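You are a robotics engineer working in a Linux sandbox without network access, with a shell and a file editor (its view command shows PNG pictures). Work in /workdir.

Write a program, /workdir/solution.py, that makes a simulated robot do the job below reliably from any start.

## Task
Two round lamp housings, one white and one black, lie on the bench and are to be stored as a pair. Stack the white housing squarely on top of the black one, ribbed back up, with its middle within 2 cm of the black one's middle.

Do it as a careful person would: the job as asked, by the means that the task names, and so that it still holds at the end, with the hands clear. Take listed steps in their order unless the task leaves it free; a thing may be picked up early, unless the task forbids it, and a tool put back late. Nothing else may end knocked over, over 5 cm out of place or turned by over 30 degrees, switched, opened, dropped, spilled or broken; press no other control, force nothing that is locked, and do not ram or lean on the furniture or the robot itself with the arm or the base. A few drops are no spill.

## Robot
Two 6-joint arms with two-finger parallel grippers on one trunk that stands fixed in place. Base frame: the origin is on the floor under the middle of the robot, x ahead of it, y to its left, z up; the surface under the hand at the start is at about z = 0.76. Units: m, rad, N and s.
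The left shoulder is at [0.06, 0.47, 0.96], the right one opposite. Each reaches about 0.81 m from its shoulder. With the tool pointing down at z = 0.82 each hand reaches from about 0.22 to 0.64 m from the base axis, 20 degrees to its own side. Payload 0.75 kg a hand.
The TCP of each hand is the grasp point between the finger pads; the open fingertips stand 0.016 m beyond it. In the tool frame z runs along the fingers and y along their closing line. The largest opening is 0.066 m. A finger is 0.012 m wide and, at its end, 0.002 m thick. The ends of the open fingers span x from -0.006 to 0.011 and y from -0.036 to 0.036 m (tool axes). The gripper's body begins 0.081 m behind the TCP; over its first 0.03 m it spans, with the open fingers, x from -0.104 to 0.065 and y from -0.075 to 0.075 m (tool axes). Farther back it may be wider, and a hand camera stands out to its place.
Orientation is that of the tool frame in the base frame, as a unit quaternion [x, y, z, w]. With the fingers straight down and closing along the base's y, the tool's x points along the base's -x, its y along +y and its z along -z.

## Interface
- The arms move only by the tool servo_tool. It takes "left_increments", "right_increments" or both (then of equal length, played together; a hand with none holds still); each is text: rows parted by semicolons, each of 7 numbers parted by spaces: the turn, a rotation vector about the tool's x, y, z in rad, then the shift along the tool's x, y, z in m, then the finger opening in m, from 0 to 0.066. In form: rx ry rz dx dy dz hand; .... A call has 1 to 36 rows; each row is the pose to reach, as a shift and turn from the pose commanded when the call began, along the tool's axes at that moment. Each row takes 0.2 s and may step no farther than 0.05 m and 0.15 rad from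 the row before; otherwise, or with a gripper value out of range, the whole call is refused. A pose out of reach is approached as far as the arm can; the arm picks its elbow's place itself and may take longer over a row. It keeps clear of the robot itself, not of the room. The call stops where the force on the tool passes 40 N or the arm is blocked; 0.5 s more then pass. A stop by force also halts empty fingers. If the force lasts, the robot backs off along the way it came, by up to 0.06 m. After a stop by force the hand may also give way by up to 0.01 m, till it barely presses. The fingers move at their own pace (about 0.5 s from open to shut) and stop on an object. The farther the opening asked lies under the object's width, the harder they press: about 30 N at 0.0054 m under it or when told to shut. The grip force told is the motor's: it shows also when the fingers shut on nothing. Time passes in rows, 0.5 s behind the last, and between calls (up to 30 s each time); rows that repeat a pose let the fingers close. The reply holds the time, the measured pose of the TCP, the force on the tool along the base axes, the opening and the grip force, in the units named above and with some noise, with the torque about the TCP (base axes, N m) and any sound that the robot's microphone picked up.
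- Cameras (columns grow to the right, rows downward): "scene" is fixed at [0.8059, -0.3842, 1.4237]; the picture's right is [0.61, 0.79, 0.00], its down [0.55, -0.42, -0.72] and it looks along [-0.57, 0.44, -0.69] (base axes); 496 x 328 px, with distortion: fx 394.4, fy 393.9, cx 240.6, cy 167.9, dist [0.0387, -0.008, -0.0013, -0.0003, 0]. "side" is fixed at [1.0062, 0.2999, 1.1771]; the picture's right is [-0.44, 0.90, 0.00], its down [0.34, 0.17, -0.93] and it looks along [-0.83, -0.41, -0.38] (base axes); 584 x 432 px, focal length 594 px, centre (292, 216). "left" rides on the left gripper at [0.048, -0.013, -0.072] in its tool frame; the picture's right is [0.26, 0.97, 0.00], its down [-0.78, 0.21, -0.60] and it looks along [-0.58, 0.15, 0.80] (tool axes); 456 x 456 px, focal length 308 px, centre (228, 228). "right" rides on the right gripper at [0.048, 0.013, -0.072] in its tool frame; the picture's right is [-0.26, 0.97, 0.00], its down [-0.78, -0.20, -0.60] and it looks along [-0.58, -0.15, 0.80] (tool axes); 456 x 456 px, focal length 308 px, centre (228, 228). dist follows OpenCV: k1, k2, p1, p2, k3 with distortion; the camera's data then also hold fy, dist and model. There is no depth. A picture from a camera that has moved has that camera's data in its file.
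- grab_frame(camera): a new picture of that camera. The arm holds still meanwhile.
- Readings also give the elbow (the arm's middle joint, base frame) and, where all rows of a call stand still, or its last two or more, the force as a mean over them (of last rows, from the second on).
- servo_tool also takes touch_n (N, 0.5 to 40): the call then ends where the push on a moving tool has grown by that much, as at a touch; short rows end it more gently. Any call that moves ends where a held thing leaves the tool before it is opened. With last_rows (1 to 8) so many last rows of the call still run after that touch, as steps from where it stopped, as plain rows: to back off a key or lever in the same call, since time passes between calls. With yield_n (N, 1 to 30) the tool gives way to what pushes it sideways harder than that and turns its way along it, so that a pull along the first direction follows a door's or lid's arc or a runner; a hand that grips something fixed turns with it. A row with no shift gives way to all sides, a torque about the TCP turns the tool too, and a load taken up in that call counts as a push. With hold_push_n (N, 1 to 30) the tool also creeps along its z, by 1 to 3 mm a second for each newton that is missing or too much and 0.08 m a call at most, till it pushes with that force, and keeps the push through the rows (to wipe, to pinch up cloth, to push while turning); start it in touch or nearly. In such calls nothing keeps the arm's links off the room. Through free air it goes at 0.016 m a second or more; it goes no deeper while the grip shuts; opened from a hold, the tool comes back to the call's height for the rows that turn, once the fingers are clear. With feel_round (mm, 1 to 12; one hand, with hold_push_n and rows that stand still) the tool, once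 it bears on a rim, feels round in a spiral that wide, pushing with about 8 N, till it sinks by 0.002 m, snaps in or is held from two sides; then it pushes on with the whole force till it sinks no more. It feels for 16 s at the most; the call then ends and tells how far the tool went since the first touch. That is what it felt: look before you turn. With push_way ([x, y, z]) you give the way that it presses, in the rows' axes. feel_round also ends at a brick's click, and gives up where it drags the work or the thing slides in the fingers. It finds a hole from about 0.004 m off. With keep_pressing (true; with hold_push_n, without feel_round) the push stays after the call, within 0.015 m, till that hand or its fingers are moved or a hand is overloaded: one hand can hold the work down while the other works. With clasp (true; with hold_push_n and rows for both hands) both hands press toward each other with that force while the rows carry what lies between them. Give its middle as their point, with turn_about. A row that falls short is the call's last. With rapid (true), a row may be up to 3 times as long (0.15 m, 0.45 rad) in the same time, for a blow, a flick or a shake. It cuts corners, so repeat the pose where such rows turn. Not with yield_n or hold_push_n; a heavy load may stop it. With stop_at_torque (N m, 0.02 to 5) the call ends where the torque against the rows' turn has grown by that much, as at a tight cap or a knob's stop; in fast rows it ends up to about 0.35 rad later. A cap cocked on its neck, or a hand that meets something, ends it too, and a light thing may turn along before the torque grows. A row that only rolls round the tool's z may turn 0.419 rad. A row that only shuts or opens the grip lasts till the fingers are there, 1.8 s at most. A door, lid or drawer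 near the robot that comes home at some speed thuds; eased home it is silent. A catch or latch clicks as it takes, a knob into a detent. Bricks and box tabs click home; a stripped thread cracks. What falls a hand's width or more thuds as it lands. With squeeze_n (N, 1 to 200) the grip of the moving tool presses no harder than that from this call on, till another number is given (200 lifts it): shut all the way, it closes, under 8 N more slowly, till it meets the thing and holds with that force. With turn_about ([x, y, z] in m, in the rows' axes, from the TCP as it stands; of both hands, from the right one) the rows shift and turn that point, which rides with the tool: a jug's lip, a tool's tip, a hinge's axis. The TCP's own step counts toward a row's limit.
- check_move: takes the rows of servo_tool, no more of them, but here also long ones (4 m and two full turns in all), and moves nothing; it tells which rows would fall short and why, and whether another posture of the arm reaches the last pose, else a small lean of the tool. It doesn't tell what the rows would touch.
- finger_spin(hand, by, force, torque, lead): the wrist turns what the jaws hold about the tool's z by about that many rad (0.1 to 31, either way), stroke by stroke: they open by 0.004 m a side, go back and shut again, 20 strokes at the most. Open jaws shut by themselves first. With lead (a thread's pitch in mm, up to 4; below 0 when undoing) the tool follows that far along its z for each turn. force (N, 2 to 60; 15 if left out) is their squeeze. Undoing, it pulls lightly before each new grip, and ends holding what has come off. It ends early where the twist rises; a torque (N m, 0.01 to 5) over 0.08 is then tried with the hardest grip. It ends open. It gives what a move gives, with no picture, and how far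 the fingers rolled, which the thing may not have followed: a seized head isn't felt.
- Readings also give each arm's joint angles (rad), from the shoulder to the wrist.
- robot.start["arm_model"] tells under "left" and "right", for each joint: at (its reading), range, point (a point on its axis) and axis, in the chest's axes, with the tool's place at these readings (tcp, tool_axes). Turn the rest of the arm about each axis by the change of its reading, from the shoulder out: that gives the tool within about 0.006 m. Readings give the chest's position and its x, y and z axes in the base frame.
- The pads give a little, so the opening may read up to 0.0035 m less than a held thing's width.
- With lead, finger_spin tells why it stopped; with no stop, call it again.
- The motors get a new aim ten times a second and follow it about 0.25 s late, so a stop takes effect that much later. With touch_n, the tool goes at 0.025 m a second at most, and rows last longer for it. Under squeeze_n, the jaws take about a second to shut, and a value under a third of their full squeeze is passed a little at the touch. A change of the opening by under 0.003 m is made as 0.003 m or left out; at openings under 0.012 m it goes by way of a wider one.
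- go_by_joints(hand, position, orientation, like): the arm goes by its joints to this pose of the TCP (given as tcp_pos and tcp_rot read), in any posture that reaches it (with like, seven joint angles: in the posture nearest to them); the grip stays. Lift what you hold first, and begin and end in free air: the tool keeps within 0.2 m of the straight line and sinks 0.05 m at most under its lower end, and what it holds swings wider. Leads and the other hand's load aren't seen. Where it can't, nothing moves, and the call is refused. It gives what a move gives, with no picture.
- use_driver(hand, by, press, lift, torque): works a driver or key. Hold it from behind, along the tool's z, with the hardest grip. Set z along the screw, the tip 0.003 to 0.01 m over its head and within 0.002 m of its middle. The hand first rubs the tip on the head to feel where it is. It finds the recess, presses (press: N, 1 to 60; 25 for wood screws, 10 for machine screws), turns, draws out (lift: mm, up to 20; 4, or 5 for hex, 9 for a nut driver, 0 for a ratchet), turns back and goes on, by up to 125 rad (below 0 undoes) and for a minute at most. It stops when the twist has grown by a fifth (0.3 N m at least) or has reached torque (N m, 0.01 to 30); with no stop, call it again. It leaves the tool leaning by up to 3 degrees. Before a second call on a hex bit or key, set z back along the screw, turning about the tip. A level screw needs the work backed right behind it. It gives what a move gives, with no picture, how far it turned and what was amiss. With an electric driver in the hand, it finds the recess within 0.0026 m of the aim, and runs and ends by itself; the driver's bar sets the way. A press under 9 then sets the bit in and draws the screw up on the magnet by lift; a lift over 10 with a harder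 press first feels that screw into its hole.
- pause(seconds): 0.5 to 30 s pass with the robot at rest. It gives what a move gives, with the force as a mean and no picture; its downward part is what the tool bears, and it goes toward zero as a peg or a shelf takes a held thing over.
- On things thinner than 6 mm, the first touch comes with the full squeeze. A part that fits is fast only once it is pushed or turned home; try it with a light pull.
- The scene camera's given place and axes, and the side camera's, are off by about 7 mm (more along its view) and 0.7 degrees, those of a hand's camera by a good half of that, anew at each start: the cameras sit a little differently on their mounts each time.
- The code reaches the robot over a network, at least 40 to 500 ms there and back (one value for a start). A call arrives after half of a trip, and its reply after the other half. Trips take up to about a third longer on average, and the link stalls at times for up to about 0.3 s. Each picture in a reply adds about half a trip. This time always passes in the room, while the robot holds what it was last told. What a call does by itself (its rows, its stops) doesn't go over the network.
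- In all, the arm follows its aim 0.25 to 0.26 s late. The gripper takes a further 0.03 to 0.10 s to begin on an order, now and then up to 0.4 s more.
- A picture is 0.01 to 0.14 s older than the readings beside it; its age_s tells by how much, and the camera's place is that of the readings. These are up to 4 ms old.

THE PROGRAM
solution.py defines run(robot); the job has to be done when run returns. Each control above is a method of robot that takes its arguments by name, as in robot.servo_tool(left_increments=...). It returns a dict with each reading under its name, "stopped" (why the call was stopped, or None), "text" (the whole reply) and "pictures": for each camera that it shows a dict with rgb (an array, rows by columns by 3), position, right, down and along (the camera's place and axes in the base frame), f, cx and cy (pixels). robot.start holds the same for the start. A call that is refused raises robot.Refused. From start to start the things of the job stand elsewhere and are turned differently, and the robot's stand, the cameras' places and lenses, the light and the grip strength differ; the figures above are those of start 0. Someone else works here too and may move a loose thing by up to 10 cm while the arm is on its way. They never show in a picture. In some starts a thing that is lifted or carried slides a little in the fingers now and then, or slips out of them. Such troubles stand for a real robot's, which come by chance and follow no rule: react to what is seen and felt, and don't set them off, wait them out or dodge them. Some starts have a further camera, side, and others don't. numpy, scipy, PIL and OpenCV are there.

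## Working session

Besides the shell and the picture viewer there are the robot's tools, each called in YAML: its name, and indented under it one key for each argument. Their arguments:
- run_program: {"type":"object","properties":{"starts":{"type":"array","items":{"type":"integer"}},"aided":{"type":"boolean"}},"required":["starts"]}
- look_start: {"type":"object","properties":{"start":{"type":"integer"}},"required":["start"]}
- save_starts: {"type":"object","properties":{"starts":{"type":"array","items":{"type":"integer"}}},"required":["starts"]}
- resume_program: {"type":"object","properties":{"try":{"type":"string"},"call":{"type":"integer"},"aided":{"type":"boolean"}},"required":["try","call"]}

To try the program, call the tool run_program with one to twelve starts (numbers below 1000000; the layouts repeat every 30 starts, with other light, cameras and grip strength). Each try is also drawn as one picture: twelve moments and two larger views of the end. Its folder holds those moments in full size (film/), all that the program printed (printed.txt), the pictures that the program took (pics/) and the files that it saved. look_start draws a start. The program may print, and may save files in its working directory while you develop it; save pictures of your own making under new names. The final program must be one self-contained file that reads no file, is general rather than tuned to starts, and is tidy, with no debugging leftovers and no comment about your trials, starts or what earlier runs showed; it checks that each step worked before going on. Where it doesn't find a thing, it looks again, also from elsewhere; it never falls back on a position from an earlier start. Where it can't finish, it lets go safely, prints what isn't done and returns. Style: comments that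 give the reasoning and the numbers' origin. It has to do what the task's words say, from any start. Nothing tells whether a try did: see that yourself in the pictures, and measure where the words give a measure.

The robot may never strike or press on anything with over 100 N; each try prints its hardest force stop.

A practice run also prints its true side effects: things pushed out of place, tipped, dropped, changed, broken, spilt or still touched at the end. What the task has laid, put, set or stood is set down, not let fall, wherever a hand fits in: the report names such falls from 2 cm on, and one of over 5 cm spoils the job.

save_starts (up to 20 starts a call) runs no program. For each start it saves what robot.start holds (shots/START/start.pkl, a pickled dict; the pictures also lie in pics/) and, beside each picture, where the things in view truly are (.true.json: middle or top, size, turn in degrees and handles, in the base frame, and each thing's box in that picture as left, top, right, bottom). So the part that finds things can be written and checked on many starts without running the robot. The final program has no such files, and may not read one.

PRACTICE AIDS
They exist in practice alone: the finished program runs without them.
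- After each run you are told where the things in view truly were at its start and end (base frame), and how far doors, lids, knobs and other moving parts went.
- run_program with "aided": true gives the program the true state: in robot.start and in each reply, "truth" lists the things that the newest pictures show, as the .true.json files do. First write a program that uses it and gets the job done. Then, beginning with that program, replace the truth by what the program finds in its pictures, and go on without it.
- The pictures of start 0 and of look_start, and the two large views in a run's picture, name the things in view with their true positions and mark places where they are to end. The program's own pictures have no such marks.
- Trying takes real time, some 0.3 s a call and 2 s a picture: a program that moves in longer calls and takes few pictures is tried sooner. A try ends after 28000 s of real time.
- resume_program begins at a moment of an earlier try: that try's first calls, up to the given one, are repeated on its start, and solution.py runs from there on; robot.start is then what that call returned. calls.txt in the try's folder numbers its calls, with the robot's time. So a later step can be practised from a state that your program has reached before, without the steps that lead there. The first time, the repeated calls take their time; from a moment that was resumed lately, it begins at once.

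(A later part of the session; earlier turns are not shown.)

View /workdir/dev/zoom.png

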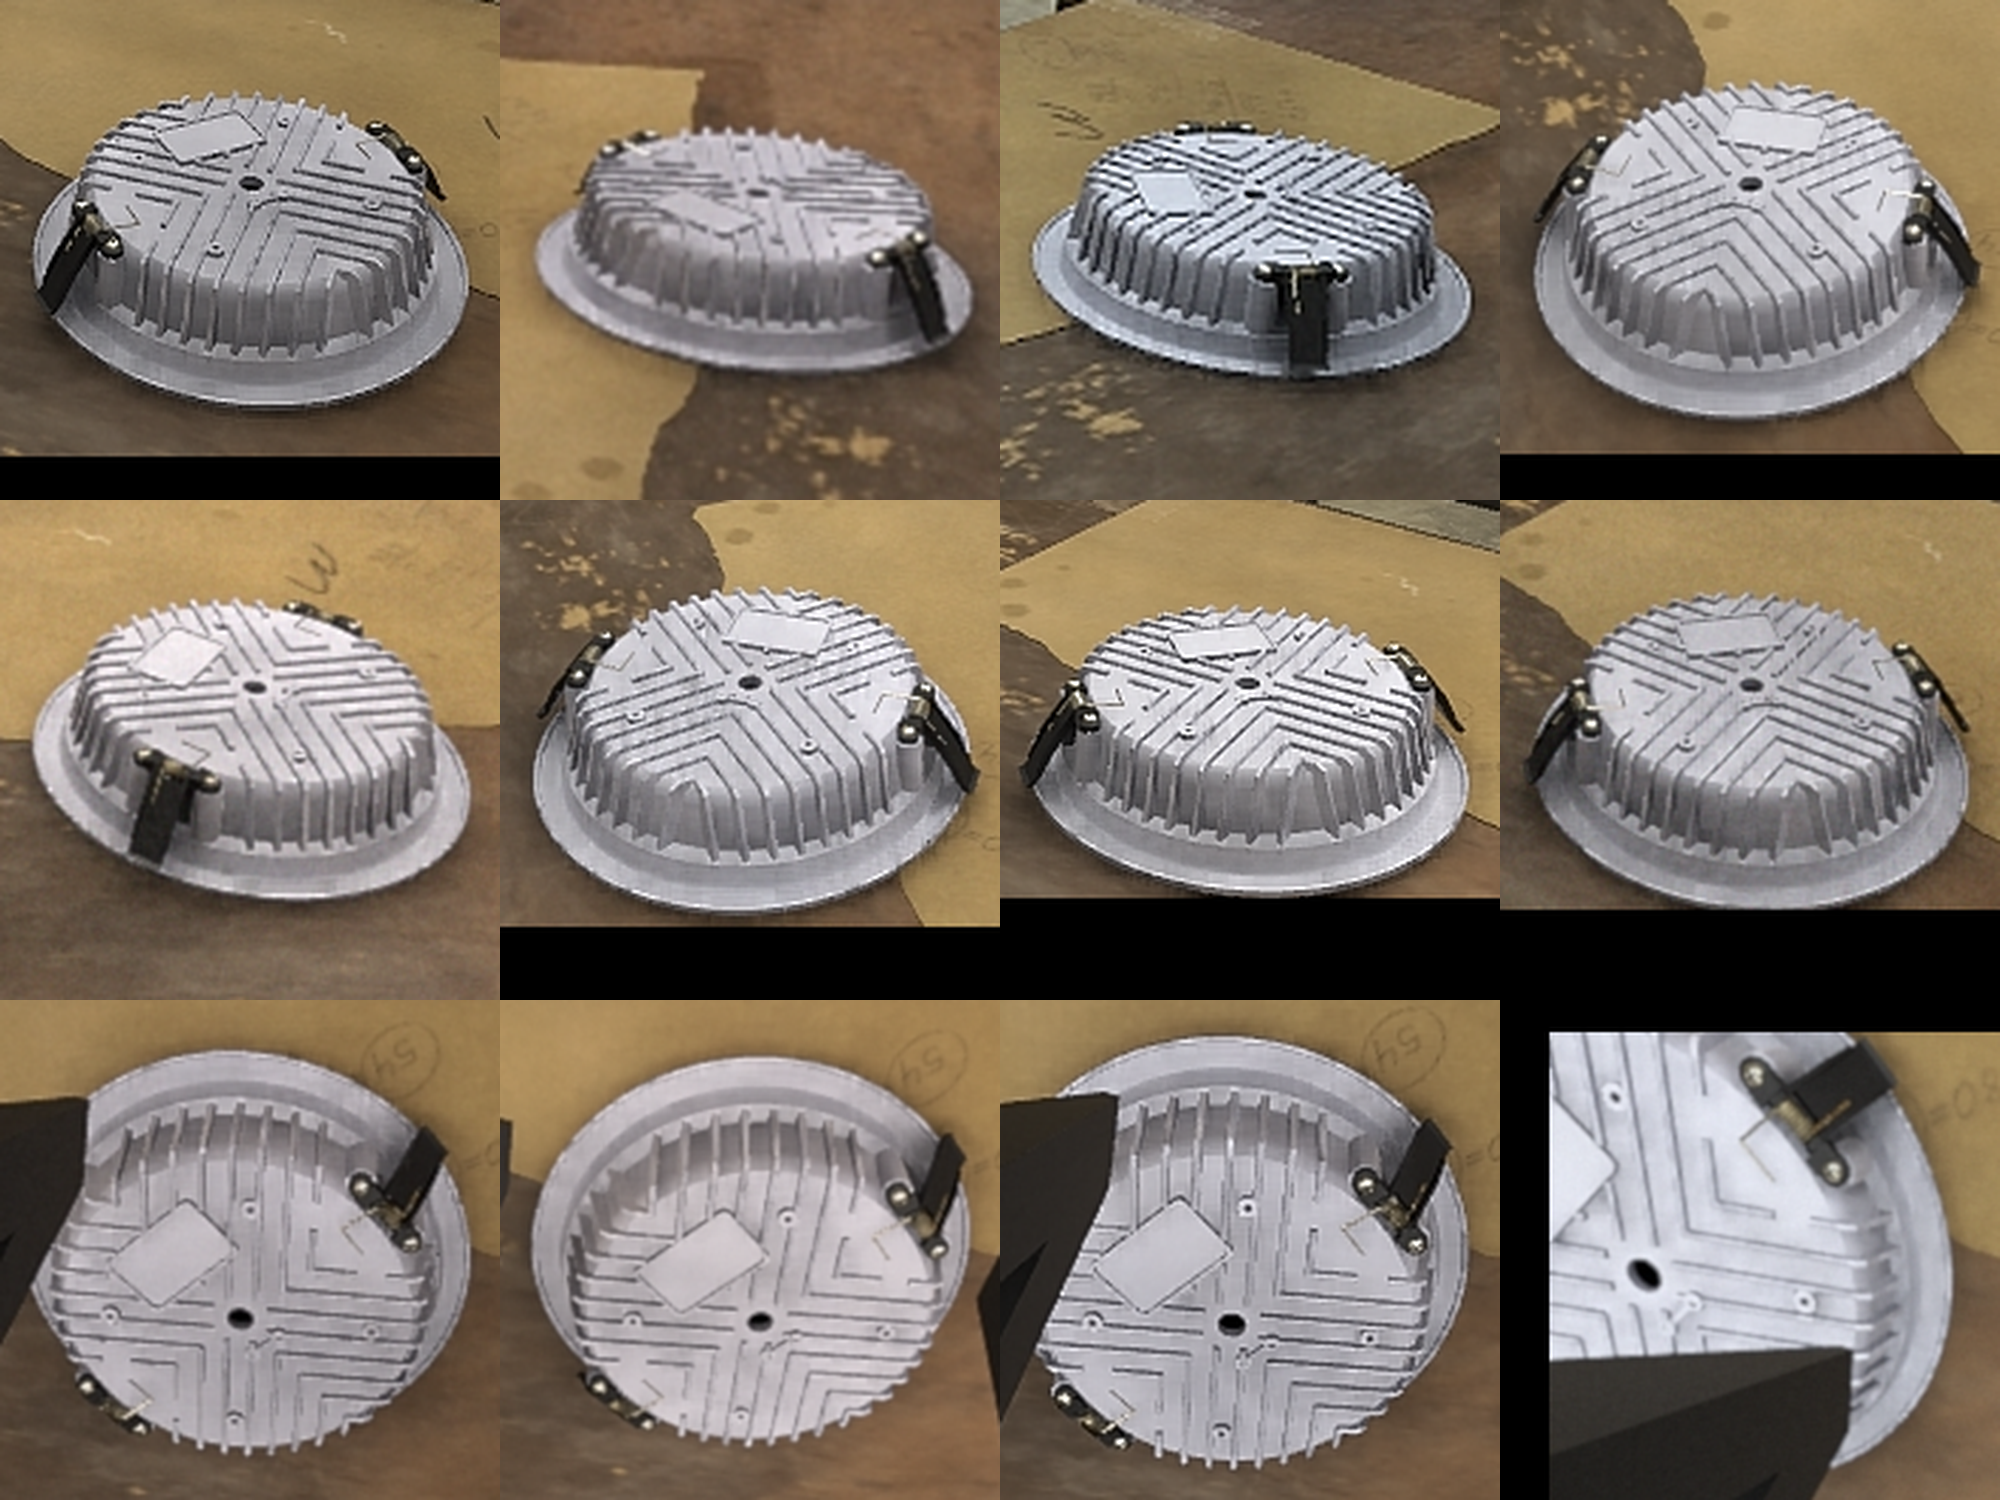

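```bash
cd /workdir && cat > dev/base.py <<'E'
import numpy as np, time, pickle
from scipy.spatial.transform import Rotation as Rot
np.set_printoptions(precision=4, suppress=True, linewidth=200)
UP=np.array([0,0,1.])
def unit(v): v=np.asarray(v,float); return v/np.linalg.norm(v)
def tool_axes(heading, tilt):
    """fingers point down, leaning by tilt toward heading"""
    h=np.array([np.cos(heading),np.sin(heading),0])
    z=np.sin(tilt)*h-np.cos(tilt)*UP
    y=np.cross(UP,h)
    return np.column_stack([np.cross(y,z),y,z])
class Bot:
    def __init__(s,robot):
        s.r=robot; s.st=robot.start; s.grip={'left':0.066,'right':0.066}
    def pose(s,h): return np.array(s.st[h+'_tcp_pos']), Rot.from_quat(s.st[h+'_tcp_rot']).as_matrix()
    def show(s,tag=''):
        st=s.st
        for h in ('left','right'):
            p,R=s.pose(h)
            print(f"{tag} t={st['time']:.1f} {h} p={p} z={R[:,2].round(3)} y={R[:,1].round(3)} F={np.array(st[h+'_ft_force'])} T={np.array(st[h+'_ft_torque'])} w={st[h+'_width']} g={st[h+'_grasp_force']} stop={st['stopped']}")
    def move(s,goals,step=0.03,turn=0.12,n=None,hold=0,grip=None,**kw):
        """goals: hand -> (p,R) as it should read"""
        rel={}
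        for h,(p,R) in goals.items():
            p0,R0=s.pose(h)
            rel[h]=(R0.T@(np.asarray(p)-p0), Rot.from_matrix(R0.T@R).as_rotvec())
        if grip: s.grip.update(grip)
        if n is None:
            n=max(1,int(np.ceil(max(max(np.linalg.norm(d)/step,np.linalg.norm(w)/turn) for d,w in rel.values()))))
        args={}
        for h,(d,w) in rel.items():
            rows=[np.r_[w*min(k/n,1),d*min(k/n,1),s.grip[h]] for k in range(1,n+hold+1)]
            args[h+'_increments']='; '.join(' '.join(f'{v:.5f}' for v in r) for r in rows)
        s.st=s.r.servo_tool(**args,**kw)
        return s.st
    def shift(s,ds,**kw):
        return s.move({h:(s.pose(h)[0]+np.asarray(d,float),s.pose(h)[1]) for h,d in ds.items()},**kw)
    def look(s,cam):
        r=s.r.grab_frame(camera=cam)
        return r
    def truth(s,r=None,clips=False):
        r=r or s.st
        for t in r.get('truth',[]):
            if t['name']!='spring clip': print('   truth',t['centre'],'yaw',t['yaw'],'tilt',t['tilt'],t['foot_top_z'])
            elif clips: print('   clip',t['centre'],t['now'])
E
cat > dev/e1.py <<'E'
def run(robot):
    b=Bot(robot)
    print(robot.start.keys()); print(robot.start['truth'])
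    print([a for a in dir(robot) if not a.startswith('_')])
    b.show('start')
    goal=(np.array([0.38,0.2,0.92]),tool_axes(np.radians(-40),np.radians(0)))
    t=time.time()
    r=b.move({'left':goal})
    print(time.time()-t, r.keys(), list(r['pictures'])); print(r['text'])
    b.show('m1')
    b.move({'left':goal},hold=2); b.show('m2')
    b.move({'left':goal},hold=2); b.show('m3')
    r=b.look('left'); print(r.keys()); print(r['text']); b.truth(r,True)
    r=robot.pause(seconds=1); print(r['text'])
    r=robot.check_move(left_increments='0 0 0 -0.5 0 0 0.066'); print(r)
    goal=(np.array([0.40,0.18,0.86]),tool_axes(np.radians(-40),np.radians(30)))
    b.move({'left':goal},hold=2); b.show('m4')
    b.move({'left':goal},hold=2); b.show('m5')
    r=b.look('left')
    r=b.look('side')
E
cat dev/base.py dev/e1.py > solution.py
```

```text
(no output)
```

run_program:
  starts: [0]
  aided: true

```text
start 0: the program ran to its end; ended at 10 s after 10 calls; force stops 0; side effects: none; picture: runs/003_start0/film.png
truly, at the start (base frame, m): downlight housing middle [0.468, 0.122, 0.781], turned 140.0 degrees; downlight housing middle [0.38, -0.169, 0.78], turned 100.0 degrees; spring clip middle [0.408, 0.173, 0.785], turned to -0.0 degrees (shut 0.0, open 145.0); spring clip middle [0.367, -0.091, 0.783], turned to -0.0 degrees (shut 0.0, open 145.0); spring clip middle [0.393, -0.247, 0.783], turned to -0.0 degrees (shut 0.0, open 145.0); spring clip middle [0.529, 0.071, 0.783], turned to -0.0 degrees (shut 0.0, open 145.0)
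truly, at the end (base frame, m): downlight housing middle [0.468, 0.122, 0.781], turned 140.0 degrees; downlight housing middle [0.38, -0.169, 0.78], turned 100.0 degrees; spring clip middle [0.408, 0.173, 0.785], turned to -0.0 degrees (shut 0.0, open 145.0); spring clip middle [0.529, 0.071, 0.783], turned to -0.0 degrees (shut 0.0, open 145.0); spring clip middle [0.367, -0.091, 0.783], turned to -0.0 degrees (shut 0.0, open 145.0); spring clip middle [0.393, -0.247, 0.783], turned to -0.0 degrees (shut 0.0, open 145.0)
truly, parts that move: spring clip turns from 0 (shut) to 145 (open) degrees: -0 at the start, -0 to -0 on the way, -0 at the end; spring clip turns from 0 (shut) to 145 (open) degrees: -0 at the start, -0 to -0 on the way, -0 at the end; spring clip turns from 0 (shut) to 145 (open) degrees: -0 at the start, -0 to -0 on the way, -0 at the end; spring clip turns from 0 (shut) to 145 (open) degrees: -0 at the start, -0 to -0 on the way, -0 at the end
, -0.005, -0.003]
right_ft_force: [-3.2, -3.7, -2.5]
right_mean force: [-2.68, -3.69, -2.55]
right_ft_torque: [0.2, -0.14, -0.01]
right_width: 0.0659
right_grasp_force: 0.1
right_joint angles: [0.892, 0.216, 0.0, 1.449, -0.002, 1.489, 0.892]
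right_elbow: [0.137, -0.3741, 1.2399]
chest position: [0.0001, -0.0001, 0.9601]
chest axes: [[1.0, 0.0, 0.0], [0.0, 1.0, 0.0], [0.0, 0.0, 1.0]]
{'stopped': None, 'text': 'left hand would fall short: row 1 (row 1: the arm is stretched; short by 0.334 m and 0.0 rad; no clear posture reaches the last pose from here)', 'left hand would fall short': 'row 1 (row 1: the arm is stretched; short by 0.334 m and 0.0 rad; no clear posture reaches the last pose from here)', 'truth': [{'name': 'downlight housing', 'centre': [0.468, 0.122, 0.781], 'size': [0.172, 0.172, 0.04], 'yaw': 140.0, 'tilt': 1, 'foot_top_z': [0.76, 0.803]}, {'name': 'downlight housing', 'centre': [0.38, -0.169, 0.78], 'size': [0.172, 0.172, 0.04], 'yaw': 100.0, 'tilt': 0, 'foot_top_z': [0.76, 0.8]}, {'name': 'spring clip', 'centre': [0.408, 0.173, 0.785], 'handles': [[0.404, 0.176, 0.778]], 'moves': 'turns', 'axis': [0.64, 0.77, -0.01], 'pivot': [0.417, 0.165, 0.798], 'now': -0.0, 'shut_open': [0.0, 145.0]}, {'name': 'spring clip', 'centre': [0.529, 0.071, 0.783], 'handles': [[0.532, 0.068, 0.777]], 'moves': 'turns', 'axis': [-0.64, -0.77, 0.01], 'pivot': [0.52, 0.078, 0.797], 'now': -0.0, 'shut_open': [0.0, 145.0]}, {'name': 'spring clip', 'centre': [0.367, -0.091, 0.783], 'handles': [[0.366, -0.087, 0.777]], 'moves': 'turns', 'axis': [0.99, 0.17, 0.0], 'pivot': [0.369, -0.103, 0.797], 'now': -0.0, 'shut_open': [0.0, 145.0]}, {'name': 'spring clip', 'centre': [0.393, -0.247, 0.783], 'handles': [[0.394, -0.251, 0.777]], 'moves': 'turns', 'axis': [-0.99, -0.17, 0.0], 'pivot': [0.391, -0.236, 0.797], 'now': -0.0, 'shut_open': [0.0, 145.0]}], 'pictures': {}}
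m4 t=8.1 left p=[0.4005 0.182  0.8523] z=[ 0.369 -0.307 -0.877] y=[ 0.636  0.772 -0.003] F=[ 8.9 -5.4 -0.9] T=[0.18 0.33 0.08] w=0.0659 g=0.1 stop=None
m4 t=8.1 right p=[ 0.3232 -0.1435  1.0122] z=[-0.006 -0.01  -1.   ] y=[-0.    1.   -0.01] F=[-2.1 -3.5 -1.8] T=[ 0.16 -0.13 -0.01] w=0.0659 g=0.0 stop=None
m5 t=9.3 left p=[0.3989 0.1814 0.8546] z=[ 0.376 -0.318 -0.87 ] y=[ 0.642  0.767 -0.002] F=[11.5 -8.9 -4.5] T=[0.21 0.33 0.03] w=0.0659 g=0.1 stop=None
m5 t=9.3 right p=[ 0.3233 -0.1435  1.0122] z=[-0.006 -0.01  -1.   ] y=[-0.    1.   -0.01] F=[-1.5 -2.2 -2.5] T=[ 0.13 -0.11 -0.02] w=0.0659 g=0.1 stop=None
```

```bash
cd /workdir && ls -R runs/003_start0 | head -50; cat runs/003_start0/calls.txt; cut -c1-400 runs/003_start0/printed.txt | head -90
```

```text
runs/003_start0:
calls.txt
film
film.png
pics
printed.txt
solution.py

runs/003_start0/film:
00_0s.png
01_0s.png
02_0s.png
03_6s.png
04_6s.png
05_6s.png
06_6s.png
07_6s.png
08_6s.png
09_10s.png
10_10s.png
11_10s.png

runs/003_start0/pics:
000_left.json
000_left.png
000_right.json
000_right.png
000_scene.json
000_scene.png
000_side.json
000_side.png
004_left.json
004_left.png
010_left.json
010_left.png
011_side.json
011_side.png
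1 1.8 s servo_tool
2 3.0 s servo_tool
3 4.2 s servo_tool
4 4.3 s grab_frame
5 6.0 s pause
6 6.1 s check_move
7 8.1 s servo_tool
8 9.3 s servo_tool
9 9.4 s grab_frame
10 9.5 s grab_frame
dict_keys(['stopped', 'text', 'time', 'left_tcp_pos', 'left_tcp_rot', 'left_ft_force', 'left_ft_torque', 'left_width', 'left_grasp_force', 'left_joint angles', 'left_elbow', 'right_tcp_pos', 'right_tcp_rot', 'right_ft_force', 'right_ft_torque', 'right_width', 'right_grasp_force', 'right_joint angles', 'right_elbow', 'chest position', 'chest axes', 'truth', 'pictures', 'arm_model'])
[{'name': 'downlight housing', 'centre': [0.468, 0.122, 0.781], 'size': [0.172, 0.172, 0.04], 'yaw': 140.0, 'tilt': 1, 'foot_top_z': [0.76, 0.803]}, {'name': 'downlight housing', 'centre': [0.38, -0.169, 0.78], 'size': [0.172, 0.172, 0.04], 'yaw': 100.0, 'tilt': 0, 'foot_top_z': [0.76, 0.8]}, {'name': 'spring clip', 'centre': [0.408, 0.173, 0.785], 'handles': [[0.404, 0.176, 0.778]], 'moves': 'tur
['Refused', 'start']
start t=0.0 left p=[0.3256 0.1393 1.0031] z=[-0.008  0.008 -1.   ] y=[0.002 1.    0.008] F=[0.2 0.9 0.8] T=[ 0.01 -0.04  0.03] w=0.0659 g=0.0 stop=None
start t=0.0 right p=[ 0.3231 -0.1439  1.0117] z=[-0.006 -0.01  -1.   ] y=[-0.    1.   -0.01] F=[-0.3 -0.3  0. ] T=[ 0.01 -0.08  0.02] w=0.0659 g=0.1 stop=None
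1.871122121810913 dict_keys(['stopped', 'text', 'time', 'left_tcp_pos', 'left_tcp_rot', 'left_ft_force', 'left_ft_torque', 'left_width', 'left_grasp_force', 'left_joint angles', 'left_elbow', 'right_tcp_pos', 'right_tcp_rot', 'right_ft_force', 'right_ft_torque', 'right_width', 'right_grasp_force', 'right_joint angles', 'right_elbow', "left joints allow a turn about the tool's z of", 'chest positio
time: 1.8
left_tcp_pos: [0.3806, 0.1979, 0.9283]
left_tcp_rot: [0.339, 0.941, -0.002, 0.007]
left_ft_force: [2.3, -2.4, 5.8]
left_ft_torque: [0.3, 0.16, 0.0]
left_width: 0.0659
left_grasp_force: 0.2
left_joint angles: [0.705, 0.267, 0.0, 1.663, 0.0, 1.197, 0.012]
left_elbow: [0.1641, 0.382, 1.2341]
right_tcp_pos: [0.323, -0.144, 1.0119]
right_tcp_rot: [0.0, 1.0, -0.005, -0.003]
right_ft_force: [-4.1, -5.1, -4.5]
right_ft_torque: [0.27, -0.19, 0.01]
right_width: 0.0659
right_grasp_force: 0.1
right_joint angles: [0.892, 0.216, 0.0, 1.449, -0.002, 1.487, 0.892]
right_elbow: [0.137, -0.3749, 1.2401]
left joints allow a turn about the tool's z of: [2.967, -2.967]
chest position: [0.0001, -0.0001, 0.9601]
chest axes: [[1.0, 0.0, 0.0], [0.0, 1.0, 0.0], [0.0, 0.0, 1.0]]
m1 t=1.8 left p=[0.3806 0.1979 0.9283] z=[ 0.012 -0.009 -1.   ] y=[0.638 0.77  0.001] F=[ 2.3 -2.4  5.8] T=[0.3  0.16 0.  ] w=0.0659 g=0.2 stop=None
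m1 t=1.8 right p=[ 0.323  -0.144   1.0119] z=[-0.006 -0.01  -1.   ] y=[-0.    1.   -0.01] F=[-4.1 -5.1 -4.5] T=[ 0.27 -0.19  0.01] w=0.0659 g=0.1 stop=None
m2 t=3.0 left p=[0.3798 0.2001 0.9188] z=[ 0.  0. -1.] y=[0.647 0.762 0.   ] F=[ 1.1 -2.8  5.9] T=[0.27 0.25 0.02] w=0.0659 g=0.1 stop=None
m2 t=3.0 right p=[ 0.323  -0.1439  1.012 ] z=[-0.006 -0.01  -1.   ] y=[-0.    1.   -0.01] F=[-4.2 -5.  -2.6] T=[ 0.24 -0.23  0.04] w=0.0659 g=0.1 stop=None
m3 t=4.2 left p=[0.3796 0.2003 0.9185] z=[-0.002  0.001 -1.   ] y=[ 0.647  0.762 -0.001] F=[-2.7  0.7  3.5] T=[-0.06 -0.1   0.02] w=0.0659 g=0.0 stop=None
m3 t=4.2 right p=[ 0.3231 -0.1439  1.0121] z=[-0.006 -0.01  -1.   ] y=[-0.    1.   -0.01] F=[-3.4 -3.1 -3. ] T=[ 0.2  -0.21  0.  ] w=0.0659 g=0.1 stop=None
dict_keys(['stopped', 'text', 'taken', 'truth', 'pictures'])
taken
   truth [0.468, 0.122, 0.781] yaw 140.0 tilt 1 [0.76, 0.803]
   truth [0.38, -0.169, 0.78] yaw 100.0 tilt 0 [0.76, 0.8]
   clip [0.408, 0.173, 0.785] -0.0
   clip [0.529, 0.071, 0.783] -0.0
   clip [0.367, -0.091, 0.783] -0.0
   clip [0.393, -0.247, 0.783] -0.0
time: 6.0
left_tcp_pos: [0.3796, 0.2003, 0.9183]
left_tcp_rot: [0.343, 0.939, 0.0, -0.001]
left_ft_force: [-0.7, 0.3, 3.7]
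left_mean force: [-1.4, 0.18, 3.04]
left_ft_torque: [0.07, 0.08, -0.03]
left_width: 0.0659
left_grasp_force: 0.0
left_joint angles: [0.7, 0.283, 0.0, 1.676, 0.0, 1.185, 0.0]
left_elbow: [0.168, 0.3789, 1.2309]
right_tcp_pos: [0.3231, -0.1438, 1.0122]
right_tcp_rot: [0.0, 1.0, -0.005, -0.003]
right_ft_force: [-3.2, -3.7, -2.5]
right_mean force: [-2.68, -3.69, -2.55]
right_ft_torque: [0.2, -0.14, -0.01]
right_width: 0.0659
right_grasp_force: 0.1
right_joint angles: [0.892, 0.216, 0.0, 1.449, -0.002, 1.489, 0.892]
right_elbow: [0.137, -0.3741, 1.2399]
chest position: [0.0001, -0.0001, 0.9601]
chest axes: [[1.0, 0.0, 0.0], [0.0, 1.0, 0.0], [0.0, 0.0, 1.0]]
{'stopped': None, 'text': 'left hand would fall short: row 1 (row 1: the arm is stretched; short by 0.334 m and 0.0 rad; no clear posture reaches the last pose from here)', 'left hand would fall short': 'row 1 (row 1: the arm is stretched; short by 0.334 m and 0.0 rad; no clear posture reaches the last pose from here)', 'truth': [{'name': 'downlight housing', 'centre': [0.468, 0.122, 0.781], 'size
m4 t=8.1 left p=[0.4005 0.182  0.8523] z=[ 0.369 -0.307 -0.877] y=[ 0.636  0.772 -0.003] F=[ 8.9 -5.4 -0.9] T=[0.18 0.33 0.08] w=0.0659 g=0.1 stop=None
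m4 t=8.1 right p=[ 0.3232 -0.1435  1.0122] z=[-0.006 -0.01  -1.   ] y=[-0.    1.   -0.01] F=[-2.1 -3.5 -1.8] T=[ 0.16 -0.13 -0.01] w=0.0659 g=0.0 stop=None
m5 t=9.3 left p=[0.3989 0.1814 0.8546] z=[ 0.376 -0.318 -0.87 ] y=[ 0.642  0.767 -0.002] F=[11.5 -8.9 -4.5] T=[0.21 0.33 0.03] w=0.0659 g=0.1 stop=None
m5 t=9.3 right p=[ 0.3233 -0.1435  1.0122] z=[-0.006 -0.01  -1.   ] y=[-0.    1.   -0.01] F=[-1.5 -2.2 -2.5] T=[ 0.13 -0.11 -0.02] w=0.0659 g=0.1 stop=None
```

View /workdir/runs/003_start0/film.png

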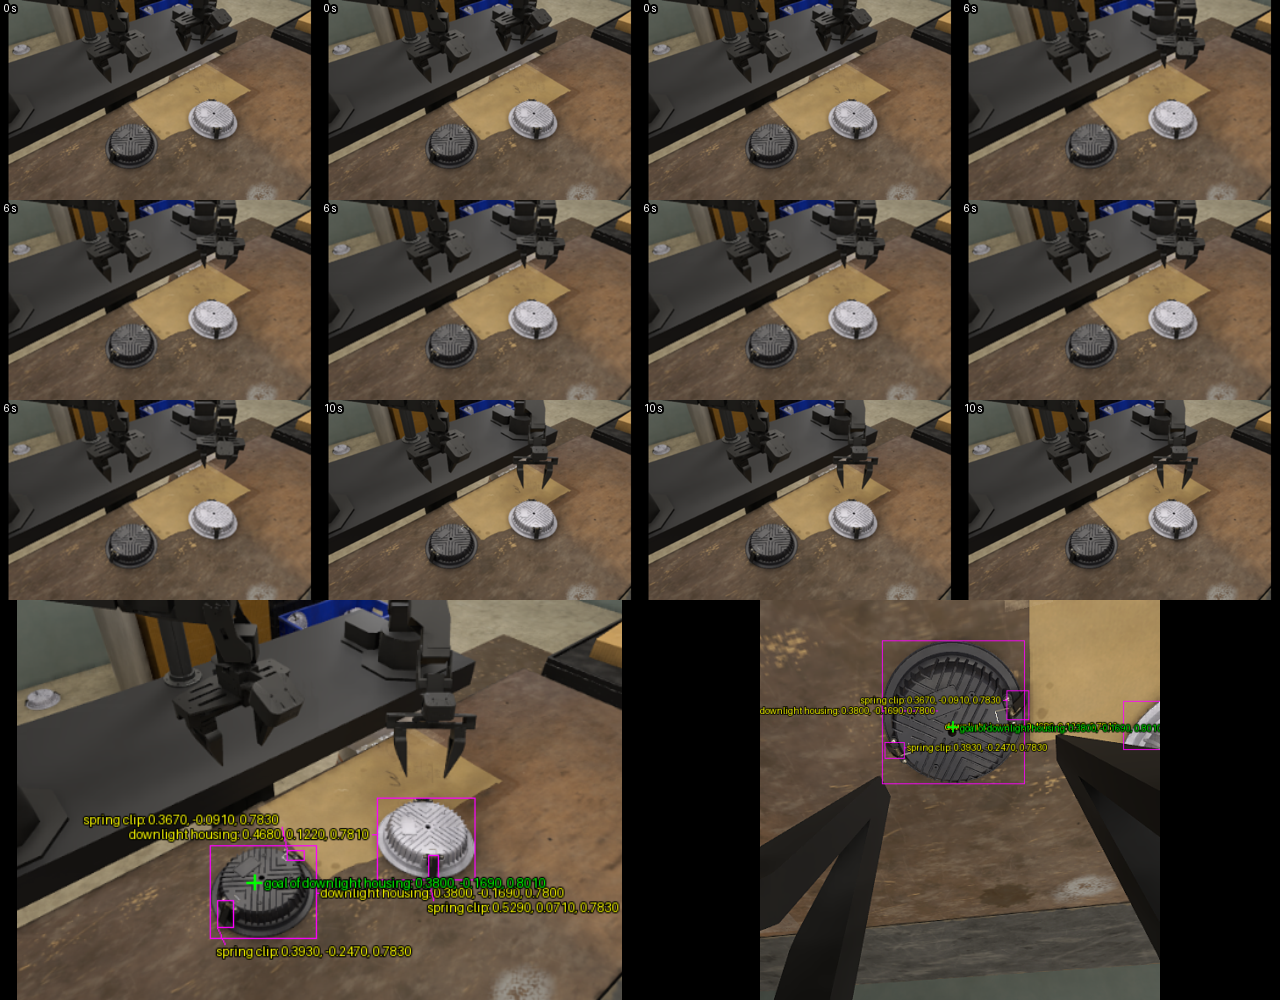

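```bash
cd /workdir && cat > dev/util.py <<'E'
import pickle, json, glob, numpy as np, cv2
from PIL import Image
from scipy.spatial.transform import Rotation as Rot
np.set_printoptions(precision=4, suppress=True, linewidth=200)
def start(s): return pickle.load(open(f'/workdir/shots/{s}/start.pkl','rb'))
def truth(s):
    w=b=None
    for f in glob.glob(f'/workdir/shots/{s}/pics/*.true.json'):
        for t in json.load(open(f))['things']:
            if t['name']=='downlight housing':
                if t['centre'][1]>0.05: w=t
                else: b=t
    return w,b
def loadpic(path):
    d=json.load(open(path[:-4]+'.json'))
    d={k:(np.array(v) if isinstance(v,list) else v) for k,v in d.items()}
    d['rgb']=np.array(Image.open(path).convert('RGB')); return d
def sheet(ims,cols,path,size=None):
    ims=[Image.fromarray(i) if isinstance(i,np.ndarray) else i for i in ims]
    if size: ims=[i.resize(size,Image.LANCZOS) for i in ims]
    w=max(i.size[0] for i in ims);h=max(i.size[1] for i in ims)
    W=Image.new('RGB',(w*cols,h*((len(ims)+cols-1)//cols)))
    for k,i in enumerate(ims): W.paste(i,(w*(k%cols),h*(k//cols)))
    W.save(path)
E
cat > dev/t1.py <<'E'
from util import *
ims=[]
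for s in range(30):
    d=start(s); ims.append(d['pictures']['side']['rgb'])
sheet(ims,5,'sides.png',(390,288))
ims=[]
for s in range(0,30,2):
    d=start(s); ims.append(d['pictures']['left']['rgb']);ims.append(d['pictures']['right']['rgb'])
sheet(ims,6,'hands.png',(320,320))
E
cd dev && python3 t1.py && python3 -c "
from util import *
sheet([loadpic('../runs/003_start0/pics/'+n+'.png')['rgb'] for n in ['004_left','010_left','011_side']],3,'tmp.png')"
```

```text
(no output)
```

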